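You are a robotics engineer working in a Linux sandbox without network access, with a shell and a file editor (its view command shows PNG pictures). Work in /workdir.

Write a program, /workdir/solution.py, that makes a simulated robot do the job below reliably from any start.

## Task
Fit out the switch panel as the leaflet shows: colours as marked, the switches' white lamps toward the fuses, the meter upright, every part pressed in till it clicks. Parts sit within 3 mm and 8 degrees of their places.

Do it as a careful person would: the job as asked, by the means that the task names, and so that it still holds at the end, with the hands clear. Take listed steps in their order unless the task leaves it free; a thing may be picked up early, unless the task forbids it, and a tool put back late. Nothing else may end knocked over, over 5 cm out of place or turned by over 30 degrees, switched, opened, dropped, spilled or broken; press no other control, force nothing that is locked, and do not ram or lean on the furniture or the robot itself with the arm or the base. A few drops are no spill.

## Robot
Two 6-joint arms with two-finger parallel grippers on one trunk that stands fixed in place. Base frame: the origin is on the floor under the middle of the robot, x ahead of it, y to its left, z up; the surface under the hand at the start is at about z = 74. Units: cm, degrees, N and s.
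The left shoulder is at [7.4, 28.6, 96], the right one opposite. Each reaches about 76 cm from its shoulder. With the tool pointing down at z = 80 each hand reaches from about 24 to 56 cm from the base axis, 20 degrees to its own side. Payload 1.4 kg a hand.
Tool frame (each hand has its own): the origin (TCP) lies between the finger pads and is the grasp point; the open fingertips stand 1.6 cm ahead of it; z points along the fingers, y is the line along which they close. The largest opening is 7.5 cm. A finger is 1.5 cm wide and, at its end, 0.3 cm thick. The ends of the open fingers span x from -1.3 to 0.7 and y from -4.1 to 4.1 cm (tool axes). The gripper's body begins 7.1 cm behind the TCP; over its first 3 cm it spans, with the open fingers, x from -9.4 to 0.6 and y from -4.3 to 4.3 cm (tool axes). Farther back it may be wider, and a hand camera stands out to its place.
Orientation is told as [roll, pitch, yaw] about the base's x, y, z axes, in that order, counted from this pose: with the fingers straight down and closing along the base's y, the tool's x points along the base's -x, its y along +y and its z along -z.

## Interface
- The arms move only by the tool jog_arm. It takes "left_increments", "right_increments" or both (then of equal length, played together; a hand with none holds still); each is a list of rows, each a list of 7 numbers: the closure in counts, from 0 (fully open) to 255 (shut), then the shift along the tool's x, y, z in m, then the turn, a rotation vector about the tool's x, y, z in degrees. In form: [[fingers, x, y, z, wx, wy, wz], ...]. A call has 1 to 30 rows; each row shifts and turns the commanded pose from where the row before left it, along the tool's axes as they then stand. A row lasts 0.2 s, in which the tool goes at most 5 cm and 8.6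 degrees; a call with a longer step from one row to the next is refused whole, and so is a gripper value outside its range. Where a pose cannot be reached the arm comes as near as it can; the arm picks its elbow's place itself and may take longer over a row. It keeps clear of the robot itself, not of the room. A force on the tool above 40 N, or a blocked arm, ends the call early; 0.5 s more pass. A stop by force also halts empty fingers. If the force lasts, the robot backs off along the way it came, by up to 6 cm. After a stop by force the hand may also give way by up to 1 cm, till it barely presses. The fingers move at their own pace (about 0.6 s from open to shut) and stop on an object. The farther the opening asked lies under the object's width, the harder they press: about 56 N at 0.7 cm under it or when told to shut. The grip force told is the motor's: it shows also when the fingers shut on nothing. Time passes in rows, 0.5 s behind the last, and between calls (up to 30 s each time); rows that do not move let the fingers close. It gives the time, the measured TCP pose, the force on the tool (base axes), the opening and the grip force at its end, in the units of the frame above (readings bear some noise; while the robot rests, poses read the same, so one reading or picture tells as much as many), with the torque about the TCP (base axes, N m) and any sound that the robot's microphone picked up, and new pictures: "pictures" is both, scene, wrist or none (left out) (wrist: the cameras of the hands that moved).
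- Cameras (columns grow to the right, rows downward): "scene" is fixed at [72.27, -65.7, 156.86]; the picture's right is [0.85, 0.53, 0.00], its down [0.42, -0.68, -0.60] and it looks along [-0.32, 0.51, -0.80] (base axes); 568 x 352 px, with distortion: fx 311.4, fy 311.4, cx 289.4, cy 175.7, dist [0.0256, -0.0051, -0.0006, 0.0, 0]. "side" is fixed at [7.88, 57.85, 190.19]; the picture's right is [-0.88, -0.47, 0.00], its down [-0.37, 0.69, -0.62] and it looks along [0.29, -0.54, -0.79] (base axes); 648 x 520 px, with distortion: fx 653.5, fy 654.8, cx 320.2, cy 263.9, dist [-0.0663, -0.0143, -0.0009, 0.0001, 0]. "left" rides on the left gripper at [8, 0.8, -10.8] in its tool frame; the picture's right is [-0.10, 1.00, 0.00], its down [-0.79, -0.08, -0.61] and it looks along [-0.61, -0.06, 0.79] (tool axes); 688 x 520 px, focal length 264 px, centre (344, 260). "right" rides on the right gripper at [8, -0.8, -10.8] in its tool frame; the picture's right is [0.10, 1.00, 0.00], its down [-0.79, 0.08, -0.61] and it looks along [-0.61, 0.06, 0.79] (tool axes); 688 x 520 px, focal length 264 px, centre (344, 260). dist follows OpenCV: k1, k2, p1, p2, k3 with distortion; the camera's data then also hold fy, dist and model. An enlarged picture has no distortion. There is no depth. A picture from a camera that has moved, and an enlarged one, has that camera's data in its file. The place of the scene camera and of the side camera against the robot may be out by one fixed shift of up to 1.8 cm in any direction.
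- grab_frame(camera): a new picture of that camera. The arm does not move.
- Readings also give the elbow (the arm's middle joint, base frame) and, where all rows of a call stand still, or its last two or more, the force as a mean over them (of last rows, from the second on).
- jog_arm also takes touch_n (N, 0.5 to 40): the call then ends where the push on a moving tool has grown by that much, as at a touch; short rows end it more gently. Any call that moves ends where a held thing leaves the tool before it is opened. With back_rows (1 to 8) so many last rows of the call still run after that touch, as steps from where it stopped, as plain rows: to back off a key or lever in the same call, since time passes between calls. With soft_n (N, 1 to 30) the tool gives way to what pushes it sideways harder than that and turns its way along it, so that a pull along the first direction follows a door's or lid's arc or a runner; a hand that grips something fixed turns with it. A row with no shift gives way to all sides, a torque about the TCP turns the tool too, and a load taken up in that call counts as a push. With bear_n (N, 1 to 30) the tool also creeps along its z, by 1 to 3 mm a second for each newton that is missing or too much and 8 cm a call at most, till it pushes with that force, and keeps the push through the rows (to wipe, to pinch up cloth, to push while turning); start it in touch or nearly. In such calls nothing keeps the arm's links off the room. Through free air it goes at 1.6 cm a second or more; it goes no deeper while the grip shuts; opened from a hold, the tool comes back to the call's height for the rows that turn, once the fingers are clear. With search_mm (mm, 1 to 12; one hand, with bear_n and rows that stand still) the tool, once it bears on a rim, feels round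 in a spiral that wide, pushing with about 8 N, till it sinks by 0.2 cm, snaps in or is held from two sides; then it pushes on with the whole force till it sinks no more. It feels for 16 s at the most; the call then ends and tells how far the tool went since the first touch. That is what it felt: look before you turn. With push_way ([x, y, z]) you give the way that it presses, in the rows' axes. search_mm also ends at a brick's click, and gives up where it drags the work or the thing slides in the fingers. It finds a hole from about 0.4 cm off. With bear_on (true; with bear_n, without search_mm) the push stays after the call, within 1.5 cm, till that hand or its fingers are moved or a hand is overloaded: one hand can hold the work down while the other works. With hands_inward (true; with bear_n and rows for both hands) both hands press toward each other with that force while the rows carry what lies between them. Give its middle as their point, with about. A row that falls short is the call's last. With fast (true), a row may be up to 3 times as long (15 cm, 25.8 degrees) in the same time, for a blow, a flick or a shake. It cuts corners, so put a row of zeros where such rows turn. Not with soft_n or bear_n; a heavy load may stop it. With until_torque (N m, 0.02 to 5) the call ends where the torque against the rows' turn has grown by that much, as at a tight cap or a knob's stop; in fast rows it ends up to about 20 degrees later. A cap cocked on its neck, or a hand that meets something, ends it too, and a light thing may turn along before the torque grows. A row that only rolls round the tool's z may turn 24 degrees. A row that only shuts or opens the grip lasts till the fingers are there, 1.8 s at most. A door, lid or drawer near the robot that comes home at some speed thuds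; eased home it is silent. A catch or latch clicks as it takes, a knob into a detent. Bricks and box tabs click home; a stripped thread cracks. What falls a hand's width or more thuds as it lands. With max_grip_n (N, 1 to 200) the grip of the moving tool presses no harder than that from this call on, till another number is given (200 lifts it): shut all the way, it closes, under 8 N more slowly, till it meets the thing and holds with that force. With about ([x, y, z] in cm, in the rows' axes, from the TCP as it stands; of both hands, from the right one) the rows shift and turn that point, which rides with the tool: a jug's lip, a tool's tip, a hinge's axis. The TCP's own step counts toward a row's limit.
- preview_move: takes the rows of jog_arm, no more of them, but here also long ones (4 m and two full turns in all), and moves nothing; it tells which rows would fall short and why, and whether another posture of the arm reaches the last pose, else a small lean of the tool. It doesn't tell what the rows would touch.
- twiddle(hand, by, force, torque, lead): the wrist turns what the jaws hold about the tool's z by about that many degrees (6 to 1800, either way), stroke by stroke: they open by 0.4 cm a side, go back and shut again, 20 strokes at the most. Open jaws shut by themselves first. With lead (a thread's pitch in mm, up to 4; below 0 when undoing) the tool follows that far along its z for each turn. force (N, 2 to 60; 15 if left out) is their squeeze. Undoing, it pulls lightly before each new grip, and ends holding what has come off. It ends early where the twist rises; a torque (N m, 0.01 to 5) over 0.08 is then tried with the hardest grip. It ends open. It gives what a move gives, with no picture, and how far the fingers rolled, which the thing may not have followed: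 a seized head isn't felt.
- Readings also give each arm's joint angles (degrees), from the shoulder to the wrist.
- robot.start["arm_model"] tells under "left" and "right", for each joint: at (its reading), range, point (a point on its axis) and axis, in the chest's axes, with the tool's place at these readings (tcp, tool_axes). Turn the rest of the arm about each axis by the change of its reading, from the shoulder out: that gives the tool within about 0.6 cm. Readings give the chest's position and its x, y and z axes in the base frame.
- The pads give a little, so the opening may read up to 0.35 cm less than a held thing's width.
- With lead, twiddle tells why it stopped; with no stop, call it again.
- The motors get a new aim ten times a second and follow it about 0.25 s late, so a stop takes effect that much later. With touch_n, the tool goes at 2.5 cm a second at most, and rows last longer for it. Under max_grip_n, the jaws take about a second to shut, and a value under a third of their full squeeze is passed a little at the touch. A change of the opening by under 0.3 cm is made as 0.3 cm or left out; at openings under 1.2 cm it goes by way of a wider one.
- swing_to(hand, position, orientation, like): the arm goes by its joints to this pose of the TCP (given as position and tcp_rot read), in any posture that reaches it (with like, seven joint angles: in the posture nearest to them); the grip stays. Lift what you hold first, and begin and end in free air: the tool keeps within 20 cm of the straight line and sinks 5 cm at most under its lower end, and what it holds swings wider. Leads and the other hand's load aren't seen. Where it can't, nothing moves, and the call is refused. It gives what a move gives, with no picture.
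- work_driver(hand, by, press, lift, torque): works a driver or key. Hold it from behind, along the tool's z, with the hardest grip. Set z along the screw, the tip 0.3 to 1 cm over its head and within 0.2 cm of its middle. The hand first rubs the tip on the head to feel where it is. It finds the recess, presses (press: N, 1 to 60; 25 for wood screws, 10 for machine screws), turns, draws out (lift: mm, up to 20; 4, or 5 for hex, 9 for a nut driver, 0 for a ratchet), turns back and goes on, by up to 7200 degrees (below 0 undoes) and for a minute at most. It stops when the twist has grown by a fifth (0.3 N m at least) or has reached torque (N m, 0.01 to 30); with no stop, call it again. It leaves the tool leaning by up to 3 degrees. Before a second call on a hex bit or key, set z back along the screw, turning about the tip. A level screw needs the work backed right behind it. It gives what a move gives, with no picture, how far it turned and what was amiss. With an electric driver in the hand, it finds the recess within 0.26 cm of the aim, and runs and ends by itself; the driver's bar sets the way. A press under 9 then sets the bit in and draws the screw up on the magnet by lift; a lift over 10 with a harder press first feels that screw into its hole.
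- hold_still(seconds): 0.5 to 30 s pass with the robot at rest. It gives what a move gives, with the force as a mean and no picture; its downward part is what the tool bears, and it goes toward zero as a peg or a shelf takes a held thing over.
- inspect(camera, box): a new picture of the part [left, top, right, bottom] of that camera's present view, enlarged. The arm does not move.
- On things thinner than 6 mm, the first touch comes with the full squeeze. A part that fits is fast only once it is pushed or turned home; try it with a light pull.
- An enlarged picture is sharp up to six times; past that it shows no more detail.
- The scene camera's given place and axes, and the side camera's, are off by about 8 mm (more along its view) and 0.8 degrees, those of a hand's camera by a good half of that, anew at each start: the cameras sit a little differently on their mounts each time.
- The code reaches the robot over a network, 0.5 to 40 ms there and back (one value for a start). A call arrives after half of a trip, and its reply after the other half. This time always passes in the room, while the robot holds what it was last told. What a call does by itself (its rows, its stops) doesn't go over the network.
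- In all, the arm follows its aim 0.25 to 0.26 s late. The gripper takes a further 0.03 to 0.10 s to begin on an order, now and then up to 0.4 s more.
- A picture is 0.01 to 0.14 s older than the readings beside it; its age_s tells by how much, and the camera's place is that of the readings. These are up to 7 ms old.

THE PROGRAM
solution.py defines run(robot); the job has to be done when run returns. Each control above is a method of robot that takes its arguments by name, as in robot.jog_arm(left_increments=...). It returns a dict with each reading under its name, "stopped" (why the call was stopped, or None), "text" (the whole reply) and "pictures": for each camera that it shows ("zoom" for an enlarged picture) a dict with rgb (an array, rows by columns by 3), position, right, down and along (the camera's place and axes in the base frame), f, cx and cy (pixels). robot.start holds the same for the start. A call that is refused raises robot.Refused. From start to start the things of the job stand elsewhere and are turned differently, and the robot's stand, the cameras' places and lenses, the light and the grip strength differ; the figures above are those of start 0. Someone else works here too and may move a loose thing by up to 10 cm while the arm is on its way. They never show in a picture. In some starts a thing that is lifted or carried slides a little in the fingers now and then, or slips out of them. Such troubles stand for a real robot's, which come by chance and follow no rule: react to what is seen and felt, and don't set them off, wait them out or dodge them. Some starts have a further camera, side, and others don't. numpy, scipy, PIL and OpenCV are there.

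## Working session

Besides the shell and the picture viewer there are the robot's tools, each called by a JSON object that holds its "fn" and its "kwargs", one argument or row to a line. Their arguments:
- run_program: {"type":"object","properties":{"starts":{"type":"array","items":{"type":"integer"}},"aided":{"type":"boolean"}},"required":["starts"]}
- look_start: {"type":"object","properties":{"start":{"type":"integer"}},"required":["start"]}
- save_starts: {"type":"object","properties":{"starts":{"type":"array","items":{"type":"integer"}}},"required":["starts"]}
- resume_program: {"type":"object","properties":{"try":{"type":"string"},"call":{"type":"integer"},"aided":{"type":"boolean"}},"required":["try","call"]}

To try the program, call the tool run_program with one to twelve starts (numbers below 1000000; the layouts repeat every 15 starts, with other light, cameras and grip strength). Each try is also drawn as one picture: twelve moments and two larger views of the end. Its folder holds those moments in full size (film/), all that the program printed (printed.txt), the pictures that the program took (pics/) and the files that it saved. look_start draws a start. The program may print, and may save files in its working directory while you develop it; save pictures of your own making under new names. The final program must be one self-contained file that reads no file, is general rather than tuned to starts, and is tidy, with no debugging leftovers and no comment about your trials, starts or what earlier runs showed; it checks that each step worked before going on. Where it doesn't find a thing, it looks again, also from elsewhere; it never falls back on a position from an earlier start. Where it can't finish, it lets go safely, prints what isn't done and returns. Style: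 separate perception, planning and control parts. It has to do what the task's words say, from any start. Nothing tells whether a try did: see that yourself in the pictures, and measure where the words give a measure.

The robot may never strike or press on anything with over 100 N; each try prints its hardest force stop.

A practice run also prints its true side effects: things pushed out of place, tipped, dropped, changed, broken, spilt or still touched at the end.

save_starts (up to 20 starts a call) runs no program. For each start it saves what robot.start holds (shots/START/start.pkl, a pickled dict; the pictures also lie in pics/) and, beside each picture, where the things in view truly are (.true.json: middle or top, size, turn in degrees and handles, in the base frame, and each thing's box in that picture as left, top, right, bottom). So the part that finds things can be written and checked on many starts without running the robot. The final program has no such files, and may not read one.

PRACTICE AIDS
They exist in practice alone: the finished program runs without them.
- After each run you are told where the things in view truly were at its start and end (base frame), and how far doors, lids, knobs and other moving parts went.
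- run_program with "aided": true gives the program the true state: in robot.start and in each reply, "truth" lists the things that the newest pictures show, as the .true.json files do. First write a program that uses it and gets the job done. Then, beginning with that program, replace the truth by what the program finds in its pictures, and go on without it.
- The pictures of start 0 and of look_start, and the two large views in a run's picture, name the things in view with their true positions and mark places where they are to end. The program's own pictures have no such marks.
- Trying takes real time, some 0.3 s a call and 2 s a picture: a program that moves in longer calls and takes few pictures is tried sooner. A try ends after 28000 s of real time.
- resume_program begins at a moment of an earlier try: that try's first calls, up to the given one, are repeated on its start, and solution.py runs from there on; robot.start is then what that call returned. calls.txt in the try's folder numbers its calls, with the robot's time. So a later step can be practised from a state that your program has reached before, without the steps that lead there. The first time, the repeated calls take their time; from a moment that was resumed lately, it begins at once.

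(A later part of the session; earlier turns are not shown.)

```bash
cd /workdir && cat src/j_handling.py src/k_job.py
```

```text
# =============================================================================================
# The job: handling a part
# =============================================================================================


class Handler:
    """Picks parts up, sets them down, drags them, puts them in and presses them home."""

    def __init__(self, lookout):
        self.lookout, self.scene = lookout, lookout.scene
        self.arms, self.chains = lookout.arms, lookout.chains

    def hover(self, arm, tool, height):
        """Brings the tool to stand this high over a pose."""
        q = arm.chain.joints_for(tool)
        if joint_margin(q) < 0:
            raise Setback("a pose is out of reach")
        self.lookout.go(arm, self.lookout.room(arm).raised(q, height))
        arm.reset_aim()

    def lift(self, arm, height):
        arm.slide_to(arm.chain.tool(self.lookout.room(arm).raised(arm.q, height)), pace=0.7)

    def sight_part(self, arm, kind, expected, again=False):
        """The pose of a loose part as the hand over it sees it. A second look need not be clear."""
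        view = arm.look_at(apply(expected, kind.corners), 14).with_blinds(self.scene.blinds(without=kind))
        finding = track(kind, expected, view)
        if not finding.sure and kind.marked and expected[2, 2] < 0.9:
            reversed_finding = track(kind, expected @ turn(EZ, 180), view)
            reversed_finding.pose = reversed_finding.pose @ turn(EZ, 180)
            finding = best_of([finding, reversed_finding])
        if finding.sure:
            T = finding.pose
            return about(apply(T, kind.shape.centre), pose(align(T[:3, :3] @ expected[2, :3], EZ))) @ T
        absent = finding.support < -0.4 and finding.share < 0.4
        doubtful = finding.support < 0.1 or finding.share < 0.5
        if finding.in_sight > 0.15 and (absent if again else doubtful):
            raise Setback(f"the {kind.name} is not where it was")
        return expected

    def glimpse_panel(self, arm, kind):
        """The panel's pose as the hand over a part's place sees it; None if it is not made out."""
        scene = self.scene
        blinds = scene.part_blinds()
        if arm.grip:
            blinds.append(moved_planes(arm.tool @ arm.grip.pose, arm.grip.kind.hull))
        around = apply(scene.panel @ kind.mouth, corners([-7, -5, 0], [7, 5, 0]))
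        for look in (lambda: arm.look_at(around), arm.look):
            panel = near_panel(scene.panel, look().with_blinds(blinds))
            if panel is not None:
                scene.panel = levelled(panel)
                return panel
        return None

    def sight_panel(self, arm, kind):
        """Like glimpse_panel, but where that fails the hand leaves to seek the panel."""
        panel = self.glimpse_panel(arm, kind)
        if panel is None:
            self.lookout.seek_panel()
        return panel

    def pick(self, arm, kind, transfer):
        """Takes a part from the bench and lifts it."""
        part, grasp, fingers = transfer.start, transfer.grasp, hand_balls(transfer.opening)
        clearance = height_of(carried(part @ grasp, fingers)) + TABLE - foot_of(kind, part)
        height = np.ptp(apply(part, kind.corners)[:, 2]) + 0.9 - clearance
        above = np.clip(0.15 - clearance, 0, 0.15) * EZ
        arm.set_opening(transfer.opening)
        self.hover(arm, part @ grasp, height)
        part = self.sight_part(arm, kind, part)
        if np.linalg.norm((apply(part @ grasp, TIP) - apply(arm.tool, TIP))[:2]) > 0.25:
            arm.slide_to(shift(height * EZ) @ part @ grasp)
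        for _ in range(2):
            arm.reach(shift(above) @ part @ grasp)
            part = self.sight_part(arm, kind, part, again=True)
            miss = np.linalg.norm(apply(part @ grasp, TIP) + above - apply(arm.tool, TIP))
            if miss < 0.18:
                break
        if miss > 0.5:
            raise Setback(f"the fingers do not get round the {kind.name}")
        if kind.flat:
            arm.slide_to(shift(-np.clip(clearance, 0, 0.3) * EZ) @ part @ grasp, -1.0 * EZ)
        in_hand = inv(arm.tool) @ part
        arm.grip = Grip(kind, in_hand, transfer.width, transfer.opening)
        arm.set_opening(0, max_grip_n=kind.squeeze)
        if transfer.purpose != "fetch" and arm.opening > transfer.width + 0.3:
            arm.grip = None
            arm.set_opening(transfer.opening)
            raise Setback(f"the jaws have caught the {kind.name} by an edge")
        arm.grip.pose = pinched(kind, in_hand, grasp, square=arm.opening < transfer.width + 0.1)
        self.scene.lost[kind] = apply(self.scene.loose.pop(kind), kind.shape.centre)
        self.lift(arm, 3)
        self.check_grip(arm)

    def check_grip(self, arm):
        """Makes sure that the hand has the part, and finds how it sits there."""
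        grip, tool = arm.grip, arm.tool
        if arm.opening < 0.5 * grip.width - 0.1:
            self.scene.lost[grip.kind], arm.grip = apply(tool, TIP) * [1, 1, 0] + (TABLE + 0.6) * EZ, None
            raise Setback(f"the {grip.kind.name} is not in the hand")
        view = arm.look_at(apply(tool @ grip.pose, grip.kind.corners), 14)
        finding = held_finding(grip.kind, tool @ grip.pose, view, tool)
        if finding.sure:
            grip.pose = inv(tool) @ finding.pose

    def release(self, arm):
        """Eases off, lets the part go and lifts the hand. Gives the part's pose."""
        part, opening = arm.tool @ arm.grip.pose, max(arm.grip.opening, arm.opening + 2 * JAW_ROOM)
        height = apply(part, arm.grip.kind.corners)[:, 2].max() + 1 - apply(arm.tool, TIP)[2]
        arm.glide([(arm.aim_for(arm.tool), 3)], shake=0, rest=1)
        arm.grip = None
        arm.set_opening(opening)
        self.lift(arm, max(height, 1.5))
        return part

    def put_down(self, arm, goal=None):
        """Sets the held part down on the table, in this pose if that can be done."""
        grip = arm.grip
        for _ in range(3):
            goal = resting_goal(self.chains, arm.chain, self.scene, grip, goal)
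            if goal is None:
                raise Setback(f"there is no place for the {grip.kind.name}")
            x, y, height = (arm.tool - grip.tools(goal))[:3, 3]
            if np.hypot(x, y) < 0.8 and height < 3:
                break
            self.hover(arm, grip.tools(goal), 1.2)
            self.check_grip(arm)
        arm.slide_to(grip.tools(goal), -1.5 * EZ, apply(goal, grip.kind.shape.centre))
        self.scene.loose[grip.kind] = settled(grip.kind, self.release(arm))

    def free_hand(self, arm):
        """After a setback: lifts the hand clear, and sets down what it still holds."""
        if arm is self.lookout.active:
            self.lift(arm, 2.5)
        if arm.grip:
            self.check_grip(arm)
            self.put_down(arm)

    def insert(self, arm):
        """Starts the held part into its place, and leaves it standing there."""
        scene, grip, kind = self.scene, arm.grip, arm.grip.kind

        def way_in(panel, attempt):
            ways = entries(arm.chain, scene.bodies(), grip, panel @ kind.mouth)
            if not ways:
                raise Setback(f"the {kind.name} sits badly in the hand")
            return ways[attempt % len(ways)]

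        for attempt in range(4):
            tool = grip.tools(scene.panel @ kind.mouth @ way_in(scene.panel, attempt).slant)
            eye_height = (tool @ arm.chain.mount)[2, 3] - scene.panel[2, 3]
            self.hover(arm, tool, max(2.2 if kind.over else 1.0, 4.5 - eye_height))
            self.check_grip(arm)
            panel = self.sight_panel(arm, kind)
            if panel is None:
                continue
            depth = self.enter(arm, panel @ kind.mouth, way_in(panel, attempt))
            if depth > 0.35:
                self.release(arm)
                scene.fitted[kind] = kind.mouth @ shift(-depth * EZ)
                return
            self.lift(arm, 1.0)
        raise Setback(f"the {kind.name} does not find its way in")

    def enter(self, arm, mouth, way):
        """Tries a way in with a light push, and tells how deep the part got."""
        grip, point = arm.grip, mouth[:3, 3]

        def aim(T, force):
            return arm.aim_for(grip.tools(mouth @ T), -force * EZ, point)

        def part(force):
            return inv(mouth) @ arm.pushing_tool(-force * EZ, point) @ grip.pose

        arm.reach(grip.tools(mouth @ shift(0.3 * EZ) @ way.first))
        arm.glide([(aim(shift(-0.15 * EZ) @ way.first, 1), 8), (aim(way.swept, 2), 12)], rest=8)
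        place = (part(2) @ inv(way.tilt))[:3, 3] * [1, 1, 0] + 0.03 * way.way
        arm.glide([(aim(shift(place) @ way.last, 2), 12)])
        for astray in (0.55, 0.4, 0.3) if grip.kind.flat else ():
            offset = self.rim_offset(arm)
            if offset is None:
                break
            if abs(offset[1]) > astray:
                return 0
            place -= offset
            arm.glide([(aim(shift(place) @ way.last, 1), 8)], rest=8)
        return -part(2)[2, 3]

    def rim_offset(self, arm):
        """How far off its slot's middle a held fuse is seen to stand; None if too little to matter."""
        grip = arm.grip
        panel = self.glimpse_panel(arm, grip.kind)
        if panel is None:
            return None
        x, y, _ = apply(inv(panel @ grip.kind.mouth) @ arm.tool, grip.pose[:3, 3])
        return np.array([x, y, 0]) if abs(x) > 0.085 or abs(y) > 0.18 else None

    def drag(self, kind, touch):
        """Drags a part over the table with the fingertips on its top."""
        arm, part = self.arms[touch.hand], self.scene.loose[kind]
        arm.set_opening(0, max_grip_n=10)
        self.hover(arm, shift(touch.point) @ touch.stance, 1.2)
        part = self.sight_part(arm, kind, part)
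        point = top_of(kind, part)
        arm.reach(shift(point + 0.3 * EZ) @ touch.stance)
        arm.slide_to(shift(point) @ touch.stance, -3 * EZ, point)
        path = point + np.linspace(0, touch.way, int(np.linalg.norm(touch.way) / 0.35) + 2)
        force = 1.5 * unit(touch.way) - 3 * EZ
        arm.glide([(arm.aim_for(shift(place) @ touch.stance, force, place), 1) for place in path], shake=0.3)
        gone = (arm.tool @ inv(touch.stance))[:3, 3] - point
        self.scene.loose[kind] = shift(gone * [1, 1, 0]) @ grounded(kind, part)
        self.lift(arm, 2.5)

    def press(self, kind):
        """Presses a part that stands in its place till it clicks, or with all the arm's strength."""
        scene = self.scene
        touch = pressing_touch(self.chains, scene, kind)
        if touch is None:
            raise Setback(f"there is no way to press the {kind.name}")
        arm = self.arms[touch.hand]
        arm.set_opening(touch.opening, max_grip_n=10)
        self.hover(arm, shift(touch.point) @ touch.stance, 1.0 + kind.bite)
        panel = self.sight_panel(arm, kind)
        if panel is None:
            raise Setback("the panel is not where it was")
        point = top_of(kind, panel @ scene.fitted[kind])
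        arm.reach(shift(point + (0 if kind.bite else 0.4) * EZ) @ touch.stance, tolerance=0.13, tries=7)
        try:
            if kind.bite:
                arm.set_opening(0, max_grip_n=60)
                if abs(arm.opening - np.ptp(kind.corners[:, 0])) > 0.5:
                    raise Setback(f"the jaws do not close on the {kind.name}")
                touch.stance = shift(-point) @ arm.tool
            arm.bear_down(touch, point, max(scene.fitted[kind][2, 3] - kind.seat[2, 3], 0))
        finally:
            if kind.bite:
                arm.set_opening(touch.opening)
        self.lift(arm, 2.5)
# =============================================================================================
# The job: from the first look to the last part
# =============================================================================================


class Job:
    """Takes the parts to their places in the leaflet's order, and gets over setbacks on the way."""

    def __init__(self, robot):
        self.lookout = Lookout(robot)
        self.handler = Handler(self.lookout)
        self.scene, self.chains, self.arms = self.lookout.scene, self.lookout.chains, self.lookout.arms
        self.troubles = (Setback, robot.Refused, ValueError, LookupError, cv2.error)
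        self.doubts = {kind: [] for kind in PARTS}
        self.done = set()

    def works(self, step, *arguments):
        try:
            step(*arguments)
            return True
        except self.troubles as trouble:
            print(f"Setback: {trouble}")
            return False

    def attempt(self, step, *arguments):
        """Carries out a step and tells whether it worked; if not, frees the hands and checks the panel."""
        if self.works(step, *arguments):
            return True
        for arm in sorted(self.arms.values(), key=lambda arm: arm is not self.lookout.active):
            any(self.works(self.handler.free_hand, arm) for _ in range(3))
        if self.scene.surveyed:
            self.works(self.lookout.seek_panel, 0.6)
        return False

    def survey(self):
        self.lookout.stand_by()
        self.lookout.calibrate_arms()
        self.lookout.survey_furniture()
        self.lookout.seek(PARTS)
        self.scene.surveyed = True

    def carry(self, kind, transfer):
        arm = self.arms[transfer.hand]
        self.doubts[kind].append((transfer.hand, transfer.grasp))
        self.handler.pick(arm, kind, transfer)
        if transfer.purpose == "fit":
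            self.handler.insert(arm)
        else:
            self.handler.put_down(arm, transfer.goal)
        self.doubts[kind].pop()

    def drag(self, kind, touch):
        """Drags a part, and looks whether it came along."""
        start = self.scene.loose[kind]
        self.doubts[kind].append((touch.hand, inv(start) @ shift(touch.point) @ touch.stance))
        self.handler.drag(kind, touch)
        self.lookout.measure(kind)
        if np.linalg.norm(top_of(kind, self.scene.loose[kind]) - touch.point) > np.linalg.norm(touch.way) / 2:
            self.doubts[kind].pop()

    def advance(self, kind, staged=False):
        """Takes a loose part one step toward its place, or a neighbour out of the way."""
        self.lookout.measure(kind)
        staged = staged or not on_table(kind, self.scene.loose[kind])
        move = next_move(self.chains, self.scene, kind, self.doubts[kind], staged)
        other = cost_of(move) > 8 and in_the_way(self.chains, self.scene, kind, cost_of(move))
        if other:
            self.lookout.measure(other)
            kind, move = other, next_move(self.chains, self.scene, other, self.doubts[other], staged=True)
        if move is None:
            raise Setback(f"there is no way to take the {kind.name}")
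        if isinstance(move, Touch):
            self.drag(kind, move)
        else:
            self.carry(kind, move)

    def clear_ahead(self):
        """Fetches the parts that those before them, once in the panel, would put out of reach."""
        for kind in PARTS[1:]:
            for _ in range(3):
                if not shut_in(self.chains, self.scene, kind):
                    break
                self.attempt(self.advance, kind, True)

    def push_home(self, kind):
        self.lookout.measure_fitted(kind)
        self.handler.press(kind)

    def clicks(self):
        return sum(arm.clicks for arm in self.arms.values())

    def fit(self, kind):
        """Works on a part till it has clicked home or hope is gone; one that stays proud is put in anew."""
        scene, presses, searches = self.scene, 0, 0
        for _ in range(24):
            clicks, standing = self.clicks(), kind in scene.fitted
            self.attempt(self.push_home if standing else self.advance, kind)
            if kind in scene.fitted and self.clicks() > clicks:
                scene.fitted[kind] = kind.seat
                self.done.add(kind)
            presses = presses + 1 if standing else 0
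            searches = 0 if kind in scene.loose or kind in scene.fitted else searches + 1
            if kind in self.done or presses > 5 or searches > 3:
                return
            if presses > 3 and kind in scene.fitted and scene.fitted[kind][2, 3] > kind.seat[2, 3] + 0.3:
                scene.loose[kind] = scene.panel @ scene.fitted.pop(kind)

    def work(self):
        if any(self.attempt(self.survey) for _ in range(3)):
            self.clear_ahead()
            for kind in PARTS:
                if kind is not FUSE_COVER or all(fuse in self.scene.fitted for fuse in FUSES):
                    self.fit(kind)
        self.attempt(self.lookout.park)
        return [kind for kind in PARTS if kind not in self.done]


def run(robot):
    left_over = Job(robot).work()
    if left_over:
        print("Not done: " + ", ".join(kind.name for kind in left_over))
    else:
        print("All parts are in the panel and pressed home.")
```

```bash
cd /workdir && cat src/f2_finding.py src/f3_recognising.py; cat dev/spy.py dev/log.py dev/lg.sh
```

```text
# =============================================================================================
# Perception: finding things on the bench
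# =============================================================================================

MAP_STEP = 0.25
MAP_X, MAP_Y = np.arange(20, 92, MAP_STEP), np.arange(-74, 60, MAP_STEP)


def map_points(height):
    return np.stack(np.broadcast_arrays(MAP_X[:, None], MAP_Y, height), axis=-1)


def level_map(view, height, blinds=()):
    """The view's colours on a level grid over the bench, and where the view shows that grid."""
    points = map_points(height)
    seen = view.with_blinds(blinds).shows(points.reshape(-1, 3), grown=0.4).reshape(points.shape[:2])
    return view.logs(view.sample(np.clip(view.project(points), -9, 9999))), seen


def find_panel(shape, view):
    """The fit of the panel, as far as it is fitted out, in a wide view; or None."""
    logs, seen = level_map(view, TABLE + PANEL_HEIGHT)
    dark = likeness("black", logs) * seen * (MAP_X[:, None] > 28) * (MAP_X[:, None] < 72)
    dark = cv2.GaussianBlur(dark.astype(np.float32), (0, 0), 5 / MAP_STEP)
    near = map_points(TABLE)[np.unravel_index(dark.argmax(), dark.shape)]
    fits = [fit_shape(shape, guess, [view], [5, 5, 8, 3, 3, 3], (1.5, 1, 0.7, 0.4, 0.25, 0.15))
            for guess in rough_poses(shape, [shift(PANEL_HEIGHT * EZ)], view, near, 7, count=3)]
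    best = max(fits, key=lambda fit: fit.share * (fit.count > 150))
    return best if best.share > 0.5 and best.count > 150 else None


def best_placement(evidence, pattern, radius, yaws):
    """The pose on the bench at which a pattern of weights, a function of x and y, scores best."""
    line = np.arange(-radius, radius + MAP_STEP / 2, MAP_STEP)
    grid = np.stack(np.broadcast_arrays(line[:, None], line, 0), axis=-1)
    placements = []
    for yaw in yaws:
        x, y, _ = np.moveaxis(grid @ rot(yaw * EZ), -1, 0)
        weights = pattern(x, y).astype(np.float32)
        scores = cv2.filter2D(evidence.astype(np.float32), -1, weights, borderType=cv2.BORDER_CONSTANT)
        cell = np.unravel_index(scores.argmax(), scores.shape)
        placements.append((scores[cell], pose(rot(yaw * EZ), [MAP_X[cell[0]], MAP_Y[cell[1]], TABLE])))
    return max(placements, key=lambda placement: placement[0])


def find_leaflet(views):
    """The pose of the leaflet, from where its front meets the wood in wide views; or None."""
    logs, seen = map(np.array, zip(*[level_map(view, TABLE) for view in views]))
    bare = (likeness("timber", logs) * seen).max(axis=0)
    depth, _, width = LEAFLET.high

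    def pattern(x, y):
        inside = (np.abs(x + depth - 2) < 2) & (np.abs(y) < width)
        around = (np.abs(x + depth - 0.5) < 3.5) & (np.abs(y) < width + 3) & ~inside
        return around / around.sum() - inside / inside.sum()

    score, T = best_placement((2 * bare - 1) * seen.any(axis=0), pattern, 28, np.arange(-45, 45, 1.0))
    return T @ turn(EX, 90) if score > 1.2 else None


def find_wooden_block(views, blinds):
    """The pose of the wooden block, from its row of dark slots in wide views; or None."""
    height = TABLE + WOODEN_BLOCK.high[2]
    logs, seen = map(np.array, zip(*[level_map(view, height, blinds) for view in views]))
    dark = (ramp(logs[..., 1], 0.1, -0.6) * seen).sum(axis=0) / np.maximum(seen.sum(axis=0), 1)

    def pattern(x, y):
        points = np.stack([x, y, np.ones_like(x)], axis=-1)
        top, *slots = [(points @ prism.planes[:4, [0, 1, 3]].T).max(axis=-1) < 0
                       for prism in WOODEN_BLOCK.prisms]
        slots = np.any(slots, axis=0)
        rest = (top & ~slots) * (1 + 9 * (np.abs(y) < 0.3))
        return slots / slots.sum() - 1.5 * rest / rest.sum()

    score, T = best_placement(dark, pattern, 10, np.arange(0, 360, 2.0))
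    return T if score > 0.2 else None


def find_blobs(view, colours, blinds):
    """Where a wide view shows these colours: the colour, the place, whether it lies amid wood."""
    logs = view.logs(cv2.GaussianBlur(view.rgb.astype(np.float32), (0, 0), 0.7))
    view, wooden = view.with_blinds(blinds), likeness("timber", logs)
    blobs = []
    for colour in sorted(colours):
        pixels = np.argwhere(likeness(colour, logs) > 0.4)[:, ::-1]
        points = view.on_level(pixels, TABLE + 0.6)
        x, y, _ = points.T
        kept = (x > MAP_X[0]) & (x < MAP_X[-1]) & (y > MAP_Y[0]) & (y < MAP_Y[-1])
        kept[kept] = view.shows(points[kept], grown=0.3)
        pixels, points = pixels[kept], points[kept]
        mask = np.zeros(view.rgb.shape[:2], np.uint8)
        mask[pixels[:, 1], pixels[:, 0]] = 1
        labels = cv2.connectedComponents(cv2.dilate(mask, np.ones((5, 5))))[1]
        depths = apply(inv(view.camera), points)[:, 2]
        areas = depths ** 3 / np.linalg.norm(points - view.eye, axis=1) / view.lens[0, 0] ** 2
        owners = labels[pixels[:, 1], pixels[:, 0]]
        for label in np.unique(owners):
            area, spot = areas[owners == label].sum(), points[owners == label]
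            if (0.2 if colour in TINTS else 1.5) < area < 70 and np.ptp(spot, axis=0).max() < 24:
                inner, outer = (cv2.dilate(np.uint8(labels == label), np.ones((n, n))) for n in (9, 17))
                blobs.append((area, colour, spot.mean(axis=0), wooden[outer > inner].mean() > 0.3))
    return [blob[1:] for blob in sorted(blobs, key=lambda blob: (blob[1] not in TINTS, -blob[0]))]


# =============================================================================================
# Perception: telling the parts and their poses, on the bench, in the hand and in the panel
# =============================================================================================

# How far a pose may stray from the expected one: degrees about three axes, then cm along them.
RESTING = [1.5, 1.5, 15, 1, 1, 0.1]
STAYING = [1, 1, 8, 0.5, 0.5, 0.2]
LEANING = [25, 25, 25, 1, 1, 0.3]
GRIPPED = [0.3, 0.3, 0.3, 0.02, 0.02, 0.02]
PINCHED = [2, 4, 2, 0.25, 0.1, 0.25]
SLIPPED = [12, 25, 12, 0.6, 0.2, 0.6]
PLUGGED = [4, 4, 2, 0.12, 0.12, 0.8]


class Finding:
    """A part's pose as fitted to a view, and how well outlines and colours bear it out.

    Where it is known which part to expect, very good outlines do without the colours.
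    """

    def __init__(self, kind, guess, view, spread, reach=0.4, least_support=0.1, known=False, **options):
        reaches = [r for r in (0.7, 0.4, 0.25, 0.12, 0.07, 0.05) if r <= reach]
        fit = fit_shape(kind.shape, guess, [view], spread, reaches, **options)
        patch = patch_for(kind.shape, view, apply(fit.pose, kind.shape.centre), 0.3, 2)
        self.kind, self.pose, self.share = kind, fit.pose, fit.share * (fit.count > 25)
        self.support, self.in_sight = patch.support(kind.shape, fit.pose)
        self.score = (self.support + self.share) / 2 * ramp(self.in_sight, 0, 0.3)
        outlined = known and self.share > (0.74 if kind.clear else 0.8)
        self.sure = outlined or self.share > 0.68 and self.support > least_support


def best_of(findings):
    return max(findings, key=lambda finding: finding.score, default=None)


def either_way(kind, T):
    """The pose, and for a part with a mark also the pose with the mark at the other end."""
    return [T, T @ turn(EZ, 180)] if kind.marked else [T]


def leaning_finding(kind, guesses, view, height):
    """The best fit of a part that leans on something, with its foot at this height."""
    tilts = [np.eye(4)] + [turn(rot(angle * EZ) @ EX, 22) for angle in range(0, 360, 60)]
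    finding = best_of(Finding(kind, about(apply(T, kind.shape.centre), tilt) @ T, view, LEANING)
                      for T in guesses for tilt in tilts)
    finding = Finding(kind, finding.pose, view, LEANING)
    ray = apply(finding.pose, kind.shape.centre) - view.eye
    finding.pose = shift(ray / ray[2] * (height - foot_of(kind, finding.pose))) @ finding.pose
    return finding


def resting_finding(kind, view, near, slack):
    """The likeliest pose of a part that lies on a level top, close to a point of that top."""
    guesses = rough_poses(kind.shape, kind.rests, view, near, slack, count=6)
    findings = sorted((Finding(kind, T, view, RESTING) for T in guesses), key=lambda f: -f.score)
    best = findings[0]
    if best.support < 0:
        return best
    slides = (-1.2, -0.6, 0, 0.6, 1.2) if kind.shape.radius > 5 else (0,)
    best = best_of([best] + [Finding(kind, T @ shift(slide * EX), view, RESTING)
                             for T in either_way(kind, best.pose) for slide in slides])
    if best.share < 0.8 and best.support > 0.25:
        leaning = leaning_finding(kind, [finding.pose for finding in findings[:3]], view, near[2])
        if leaning.share > max(best.share + 0.15, 0.8):
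            return leaning
    return best


def tumbled_finding(kind, view, near, slack):
    """Like resting_finding, but of a part that is propped up at any angle."""
    poses = [pose(align(down, -EZ)) @ shift(-kind.shape.centre)
             for down in itertools.product((-1, 0, 1), repeat=3) if np.count_nonzero(down) > 1]
    rests = [shift(-foot_of(kind, T) * EZ) @ T for T in poses]
    return leaning_finding(kind, rough_poses(kind.shape, rests, view, near, slack), view, near[2])


def borne(kind, T, tops):
    """Whether a part in this pose neither hangs over the table and the tops, nor sinks into them."""
    points = apply(T, kind.skin)
    under = [np.where(depth_in(planes, points * [1, 1, 0] + (height - 0.5) * EZ) > 0.3, height, TABLE)
             for height, planes in tops]
    return abs(np.min(points[:, 2] - np.max(under, axis=0))) < 0.6


def recognise(kinds, view, point, slack, tops):
    """The part of these kinds that the view shows near a point, on the table or on one of the tops.

    tops are pairs of a height and the convex body whose top it is.
    """
    nears = [view.on_level(view.project(point), height + 0.6) - 0.6 * EZ for height, _ in tops]
    nears = [near for near, (_, planes) in zip(nears, tops)
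             if depth_in(planes, near - 0.2 * EZ) > -slack / 2]
    nears.append(view.on_level(view.project(point), TABLE + 0.6) - 0.6 * EZ)

    def likeliest(search):
        findings = [search(kind, view, near, slack + 0.3 * kind.shape.radius)
                    for kind in kinds for near in nears]
        return best_of(finding for finding in findings
                       if finding.sure and finding.in_sight > 0.5 and borne(finding.kind, finding.pose, tops))

    best = likeliest(resting_finding)
    if len(nears) > 1 and (best is None or best.share < 0.8):
        tumbled = likeliest(tumbled_finding)
        if tumbled and tumbled.share > max(best.share + 0.15 if best else 0, 0.88):
            return tumbled
    return best


def track(kind, guess, view):
    """The fit of a part that has stayed about where it was."""
    _, slid = patch_for(kind.shape, view, apply(guess, kind.shape.centre), 1.4).slide(kind.shape, guess)
    findings = [Finding(kind, T, view, STAYING, reach, known=True)
                for T in (guess, slid) for reach in (0.25, 0.7)]
    return best_of(finding for finding in findings if finding.in_sight >= min(findings[0].in_sight, 0.2))


def pinched(kind, in_hand, grasp, square):
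    """A part's pose in the hand after the jaws have centred it, and maybe squared it up."""
    along = in_hand[1, :3]
    axis = np.sign(along) * (np.abs(along) == np.abs(along).max())
    planned = angle_between(grasp[:3, 1], axis) < 1
    T = about(TIP, pose(align(in_hand[:3, :3] @ axis, EY))) @ in_hand if square or planned else in_hand
    return shift(-apply(T, apply(grasp, TIP) if planned else kind.shape.centre)[1] * EY) @ T


def held_finding(kind, guess, view, tool):
    """The fit of a part in the hand; it may have slid or swung, and its colours may be in shade."""
    options = dict(least_support=-0.6, known=True, axes=tool[:3, :3])
    best = best_of(Finding(kind, guess, view, PINCHED, reach, **options) for reach in (0.25, 0.7))
    if best.share < 0.8:
        slips = [tool @ about(TIP, nudge(twist * size)) @ inv(tool)
                 for twist in np.diag([0, 18, 0, 0.5, 0, 0.5])[[1, 3, 5]] for size in (-2, -1, 1, 2)]
        other = best_of(Finding(kind, slip @ guess, view, SLIPPED, **options) for slip in slips)
        if other.sure and other.score > best.score + 0.1:
            return other
    unmoved = Finding(kind, guess, view, GRIPPED, 0.12, **options)
    return unmoved if unmoved.sure and unmoved.share > best.share - 0.06 else best


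def plugged_finding(kind, panel, view):
    """The fit of a part that stands in its place at whatever depth, or rides on the rail with one end."""
    guesses = [shift(-depth * EZ) for depth in np.arange(kind.depth, 0, -0.35)]
    if kind.over:
        slope = np.degrees(kind.depth / kind.plug[0])
        guesses += [shift([along, 0, -kind.depth / 2]) @ turn(EY, np.sign(along) * slope)
                    for along in (-0.7, -0.3, 0.3, 0.7)]
    return best_of(Finding(kind, panel @ kind.mouth @ T, view, PLUGGED, 0.25, known=kind.clear,
                           axes=panel[:3, :3]) for T in guesses)


def stands_in(kind, T):
    """Whether a part with this pose in the panel's frame has gone into its place, and straight."""
    slant = np.abs(T[2, :2])
    depth = kind.mouth[2, 3] - T[2, 3]
    return np.all((slant < 0.12) & (slant * kind.plug < 0.38)) and depth > (0.08 if kind.flat else 0.2)


def stuck_finding(kind, panel, view):
    """The fit of a part that has stuck at a slant in the mouth of its place."""
    return best_of(Finding(kind, panel @ kind.mouth @ turn(axis, angle) @ shift(-0.2 * EZ), view, LEANING)
                   for axis in (EX, EY) for angle in (-24, -12, 12, 24))


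def near_panel(panel, view):
    """The panel's pose as this view shows it, if it has stayed about where it was; else None."""
    for spread, reaches, least in (([0.6, 0.6, 1.2, 0.4, 0.4, 0.15], (0.25, 0.12, 0.07), 35),
                                   ([0.6, 0.6, 4, 1.5, 1.5, 0.15], (1.5, 1, 0.7, 0.4, 0.25, 0.12, 0.07), 55)):
        fit = fit_shape(PANEL, panel, [view], spread, reaches)
        if fit.count > least and fit.share > np.interp(fit.count, [50, 100], [0.8, 0.62]):
            return fit.pose
    return None


def settled(kind, T):
    """The pose in which a part that is let go in this pose, just over the table, comes to rest."""
    rest = rest_pose(kind.shape, -T[2, :3])
    tipped = align(T[:3, :3] @ rest[2, :3], EZ) @ T[:3, :3]
    return pose(tipped @ rest[:3, :3].T, [*apply(T, kind.shape.centre)[:2], TABLE]) @ rest


def grounded(kind, T):
    """A part's pose as seen, rid of the slight errors that would have it hang over the table or sink in."""
    if not on_table(kind, T):
        return T
    rest = settled(kind, T)
    return rest if angle_between(rest[2, :3], T[2, :3]) < 6 else shift((TABLE - foot_of(kind, T)) * EZ) @ T
import traceback,re
CAP=1900;SHOTS=[];T0=time.time();CLOCK=[0];KEEP=False;CALLS=[0];WAIT=[0]
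def _draw(view,shape,T,txt):
    pts,n,px,sc,f=find_edges(shape,T,view,.06);im=np.ascontiguousarray(view.rgb[:,:,::-1]);u=view.project(apply(T,pts)) if len(pts) else []
    for a,b,g in zip(u,px,f): cv2.circle(im,tuple(np.round(a*8).astype(int)),10,(0,255,0) if g and np.linalg.norm(a-b)<2 else (255,0,255),-1,cv2.LINE_AA,3)
    cv2.putText(im,txt,(3,500),0,.8,(0,255,255),2);n=len(SHOTS);SHOTS.append(txt);cv2.imwrite(f'f{n:03d}.jpg',im,[1,80]);return n
def _spy(name,viewarg,guess=None):
    f=globals()[name]
    def g(*a,**k):
        t=time.time();r=f(*a,**k);v=a[viewarg]
        if isinstance(r,Finding):
            d=twist_of(inv(a[guess])@r.pose) if guess else twist_of(inv(a[1]@r.kind.seat)@r.pose) if name[0] in 'ps' else np.r_[r.pose[2,:3],r.pose[:3,3]]
            n=_draw(v,r.kind.shape,r.pose,f'{name[:5]} {r.support:.2f} {r.share:.2f} {r.in_sight:.1f}');print(f'   f{n} {name[:5]} {r.kind.name} su{r.support:.2f} sh{r.share:.2f} in{r.in_sight:.1f}',d,'' if r.sure else 'UNSURE')
            if KEEP or not r.sure or r.share<.8: pickle.dump((name,r.kind.name,pack(v),[x for x in a if isinstance(x,np.ndarray)]),open(f'f{n:03d}.pkl','wb'))
        elif name=='near_panel':
            n=_draw(v,PANEL,a[0] if r is None else r,'panel');print(f'   f{n} panel','UNSURE' if r is None else twist_of(inv(a[0])@r))
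            if r is None: pickle.dump((name,None,pack(v),[a[0]]),open(f'f{n:03d}.pkl','wb'))
        else:
            n=len(SHOTS);SHOTS.append(0);cv2.imwrite(f'f{n:03d}.jpg',v.rgb[:,:,::-1],[1,80]);print(f'   f{n} {name} none',[k.name for k in a[0]],a[2])
            pickle.dump((name,[k.name for k in a[0]],pack(v),a[2:]),open(f'f{n:03d}.pkl','wb'))
        return r
    globals()[name]=g
_spy('track',2,1);_spy('held_finding',2,1);_spy('plugged_finding',2);_spy('stuck_finding',2);_spy('near_panel',1);_spy('recognise',1)
def stamp(): return f'[{CLOCK[0]:.0f}s c{CALLS[0]} r{time.time()-T0:.0f} p{time.process_time():.0f}]'
def _wrap(cls,name,info=lambda *a:'',after=None):
    f=getattr(cls,name)
    def g(self,*a,**k):
        if info: print(stamp(),name,info(self,*a))
        r=f(self,*a,**k)
        if after: print('   ->',after(self,r,*a))
        return r
    setattr(cls,name,g)
class Counted:
    def __init__(s,r): s._r=r
    def __getattr__(s,n):
        f=getattr(s._r,n)
        if n in('start','Refused'): return f
        def g(**k):
            if CALLS[0]>CAP: raise KeyboardInterrupt
            r=f(**k);CALLS[0]+=1;CLOCK[0]=r.get('time',CLOCK[0])
            x=[l[:150] for l in r['text'].split('\n') if l and not l.startswith(('left_','right_','chest','time','stops so')) and 'joints allow a turn' not in l]
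            if x and (n=='jog_arm' or 'snap' in r['text']): print('   TEXT',x)
            return r
        return g
def state(J):
    sc=J.scene;nm=lambda d:{k.name:v for k,v in d.items()}
    return dict(panel=sc.panel,loose=nm(sc.loose),fitted=nm(sc.fitted),lost=nm(sc.lost),others=[sc.others.get(LEAFLET),sc.others.get(WOODEN_BLOCK)],surveyed=sc.surveyed,done=[k.name for k in J.done],active=J.lookout.active and J.lookout.active.hand,
        arms={h:dict(errors=a.chain.errors,wood=a.wood,closure=a.closure,aim=a.aim,given=a.chain.given_mount,foot=a.chain.foot,grip=a.grip and (a.grip.kind.name,a.grip.pose,a.grip.width,a.grip.opening)) for h,a in J.arms.items()})
STATES={}
_att=Job.attempt
def _attempt(J,step,*a):
    STATES[CALLS[0]]=state(J);pickle.dump(STATES,open('states.pkl','wb'))
    def logged(*a):
        try: step(*a)
        except Exception as e:
            if not isinstance(e,Setback): print('EXCEPTION',traceback.format_exc())
            raise
    print(stamp(),'STEP',step.__name__,*[getattr(x,'name',x) for x in a])
    return _att(J,logged,*a)
Job.attempt=_attempt
_wrap(Job,'carry',lambda s,k,t:f'{k.name} {t.purpose} c{t.cost:.1f} {t.hand} w{t.width:.2f} lean{tilt_of(t.start@t.grasp):.0f}>{tilt_of(t.goal@t.grasp):.0f} at{t.start[:2,3]} to{t.goal[:2,3]} tip{apply(t.grasp,TIP)}')
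_wrap(Job,'fit',None,lambda s,r,k:f'RESULT {k.name} done={k in s.done} proud={s.scene.fitted[k][2,3]-k.seat[2,3] if k in s.scene.fitted else 9:.2f} panel{s.scene.panel[:2,3]} {heading(s.scene.panel[:3,0]):.1f}')
_wrap(Handler,'pick',None,lambda s,r,a,k,t:f'picked open{a.opening:.2f} vs plan {twist_of(a.grip.pose@t.grasp)}')
_wrap(Handler,'put_down');_wrap(Handler,'insert');_wrap(Handler,'drag',lambda s,k,t:f'{k.name} c{t.cost:.1f} {t.hand} {t.point} {t.way} lean{tilt_of(t.stance):.0f}')
_wrap(Handler,'enter',None,lambda s,r,a,m,w:f'enter {w.way[:2]} depth{r:.2f} rel{twist_of(inv(m)@a.tool@a.grip.pose)} lean{tilt_of(a.tool):.0f}')
_wrap(Lookout,'seek',lambda s,k,*a:f'{len(k)} {a}',lambda s,r,k,*a:f'missing {[x.name for x in k if x not in s.scene.loose]}')
_wrap(Lookout,'seek_panel');_wrap(Lookout,'survey_furniture',after=lambda s,r:[T[:2,3] for T in s.scene.others.values()])
PUSH=[]
_pt=Arm.pushing_tool
def _pt2(s,F,p):
    r=_pt(s,F,p);PUSH.append(f'{np.linalg.norm(F):.0f}:{apply(r,TIP)[2]:.2f}');return r
Arm.pushing_tool=_pt2
_bd=Arm.bear_down
def _bd2(s,t,p,tr):
    PUSH.clear();c=s.clicks
    try: _bd(s,t,p,tr)
    finally: print(f'   press {s.hand} lean{tilt_of(t.stance):.0f} str{t.strength:.0f} top{p[2]:.2f} travel{tr:.2f} clicks{s.clicks-c}',*PUSH)
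Arm.bear_down=_bd2
_re=Arm.reach
def _re2(s,T,**k):
    _re(s,T,**k);m=apply(s.tool,TIP)-apply(T,TIP)
    if np.linalg.norm(m)>.2: print('   reach miss',m)
Arm.reach=_re2
_np=near_panel;_sp=Lookout.seek_panel
def _sp2(L,*a):
    global near_panel
    def both(P,v):
        r=_np(P,v)
        if r is not None and len(L.scene.fitted)>5:
            f=find_panel(panel_with(tuple(L.scene.fitted)),View(v.rgb,v.lens,v.camera,v.wood,v.blinds[:5]));print('   findpanel',f and (round(f.share,2),f.count,twist_of(inv(r)@f.pose)))
        return r
    near_panel=both
    try: return _sp(L,*a)
    finally: near_panel=_np
Lookout.seek_panel=_sp2
_cal=calibrate;LASTCAL=[]
def calibrate(sightings,panel):
    r=_cal(sightings,panel);LASTCAL[:]=sightings
    if len(sightings)==20: pickle.dump([(s.chain.hand,s.q,s.in_camera,s.whitening) for s in sightings]+[{s.chain.hand:(s.chain.foot,s.chain.given_mount,s.chain.fingertips,s.chain.errors) for s in sightings},r],open('sightings.pkl','wb'));print('   calib miss',np.array([s.miss(r) for s in sightings]),r[:2,3])
    return r
_run=run
def run(robot):
    try: _run(Counted(robot))
    except KeyboardInterrupt: print('CAPPED')
    finally: print(stamp(),'END')
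import pickle,time,builtins
np.set_printoptions(precision=2,suppress=True,linewidth=190)
LOG=open('log.txt','w')
def print(*a): builtins.print(*a,file=LOG,flush=True)
def pack(v): return (v.rgb,v.lens,v.camera,v.wood,v.blinds)
#!/bin/bash
# usage: dev/lg.sh run_dir [from-regex]
grep -v "^   TEXT \[\"\(left\|right\) joints allow a turn about the tool's z of: [^']*\"\(, 'stops so far: [^']*'\)\?\] None" runs/$1/log.txt | cut -c1-${W:-200} | sed -n "/${2:-.}/,\$p"
```

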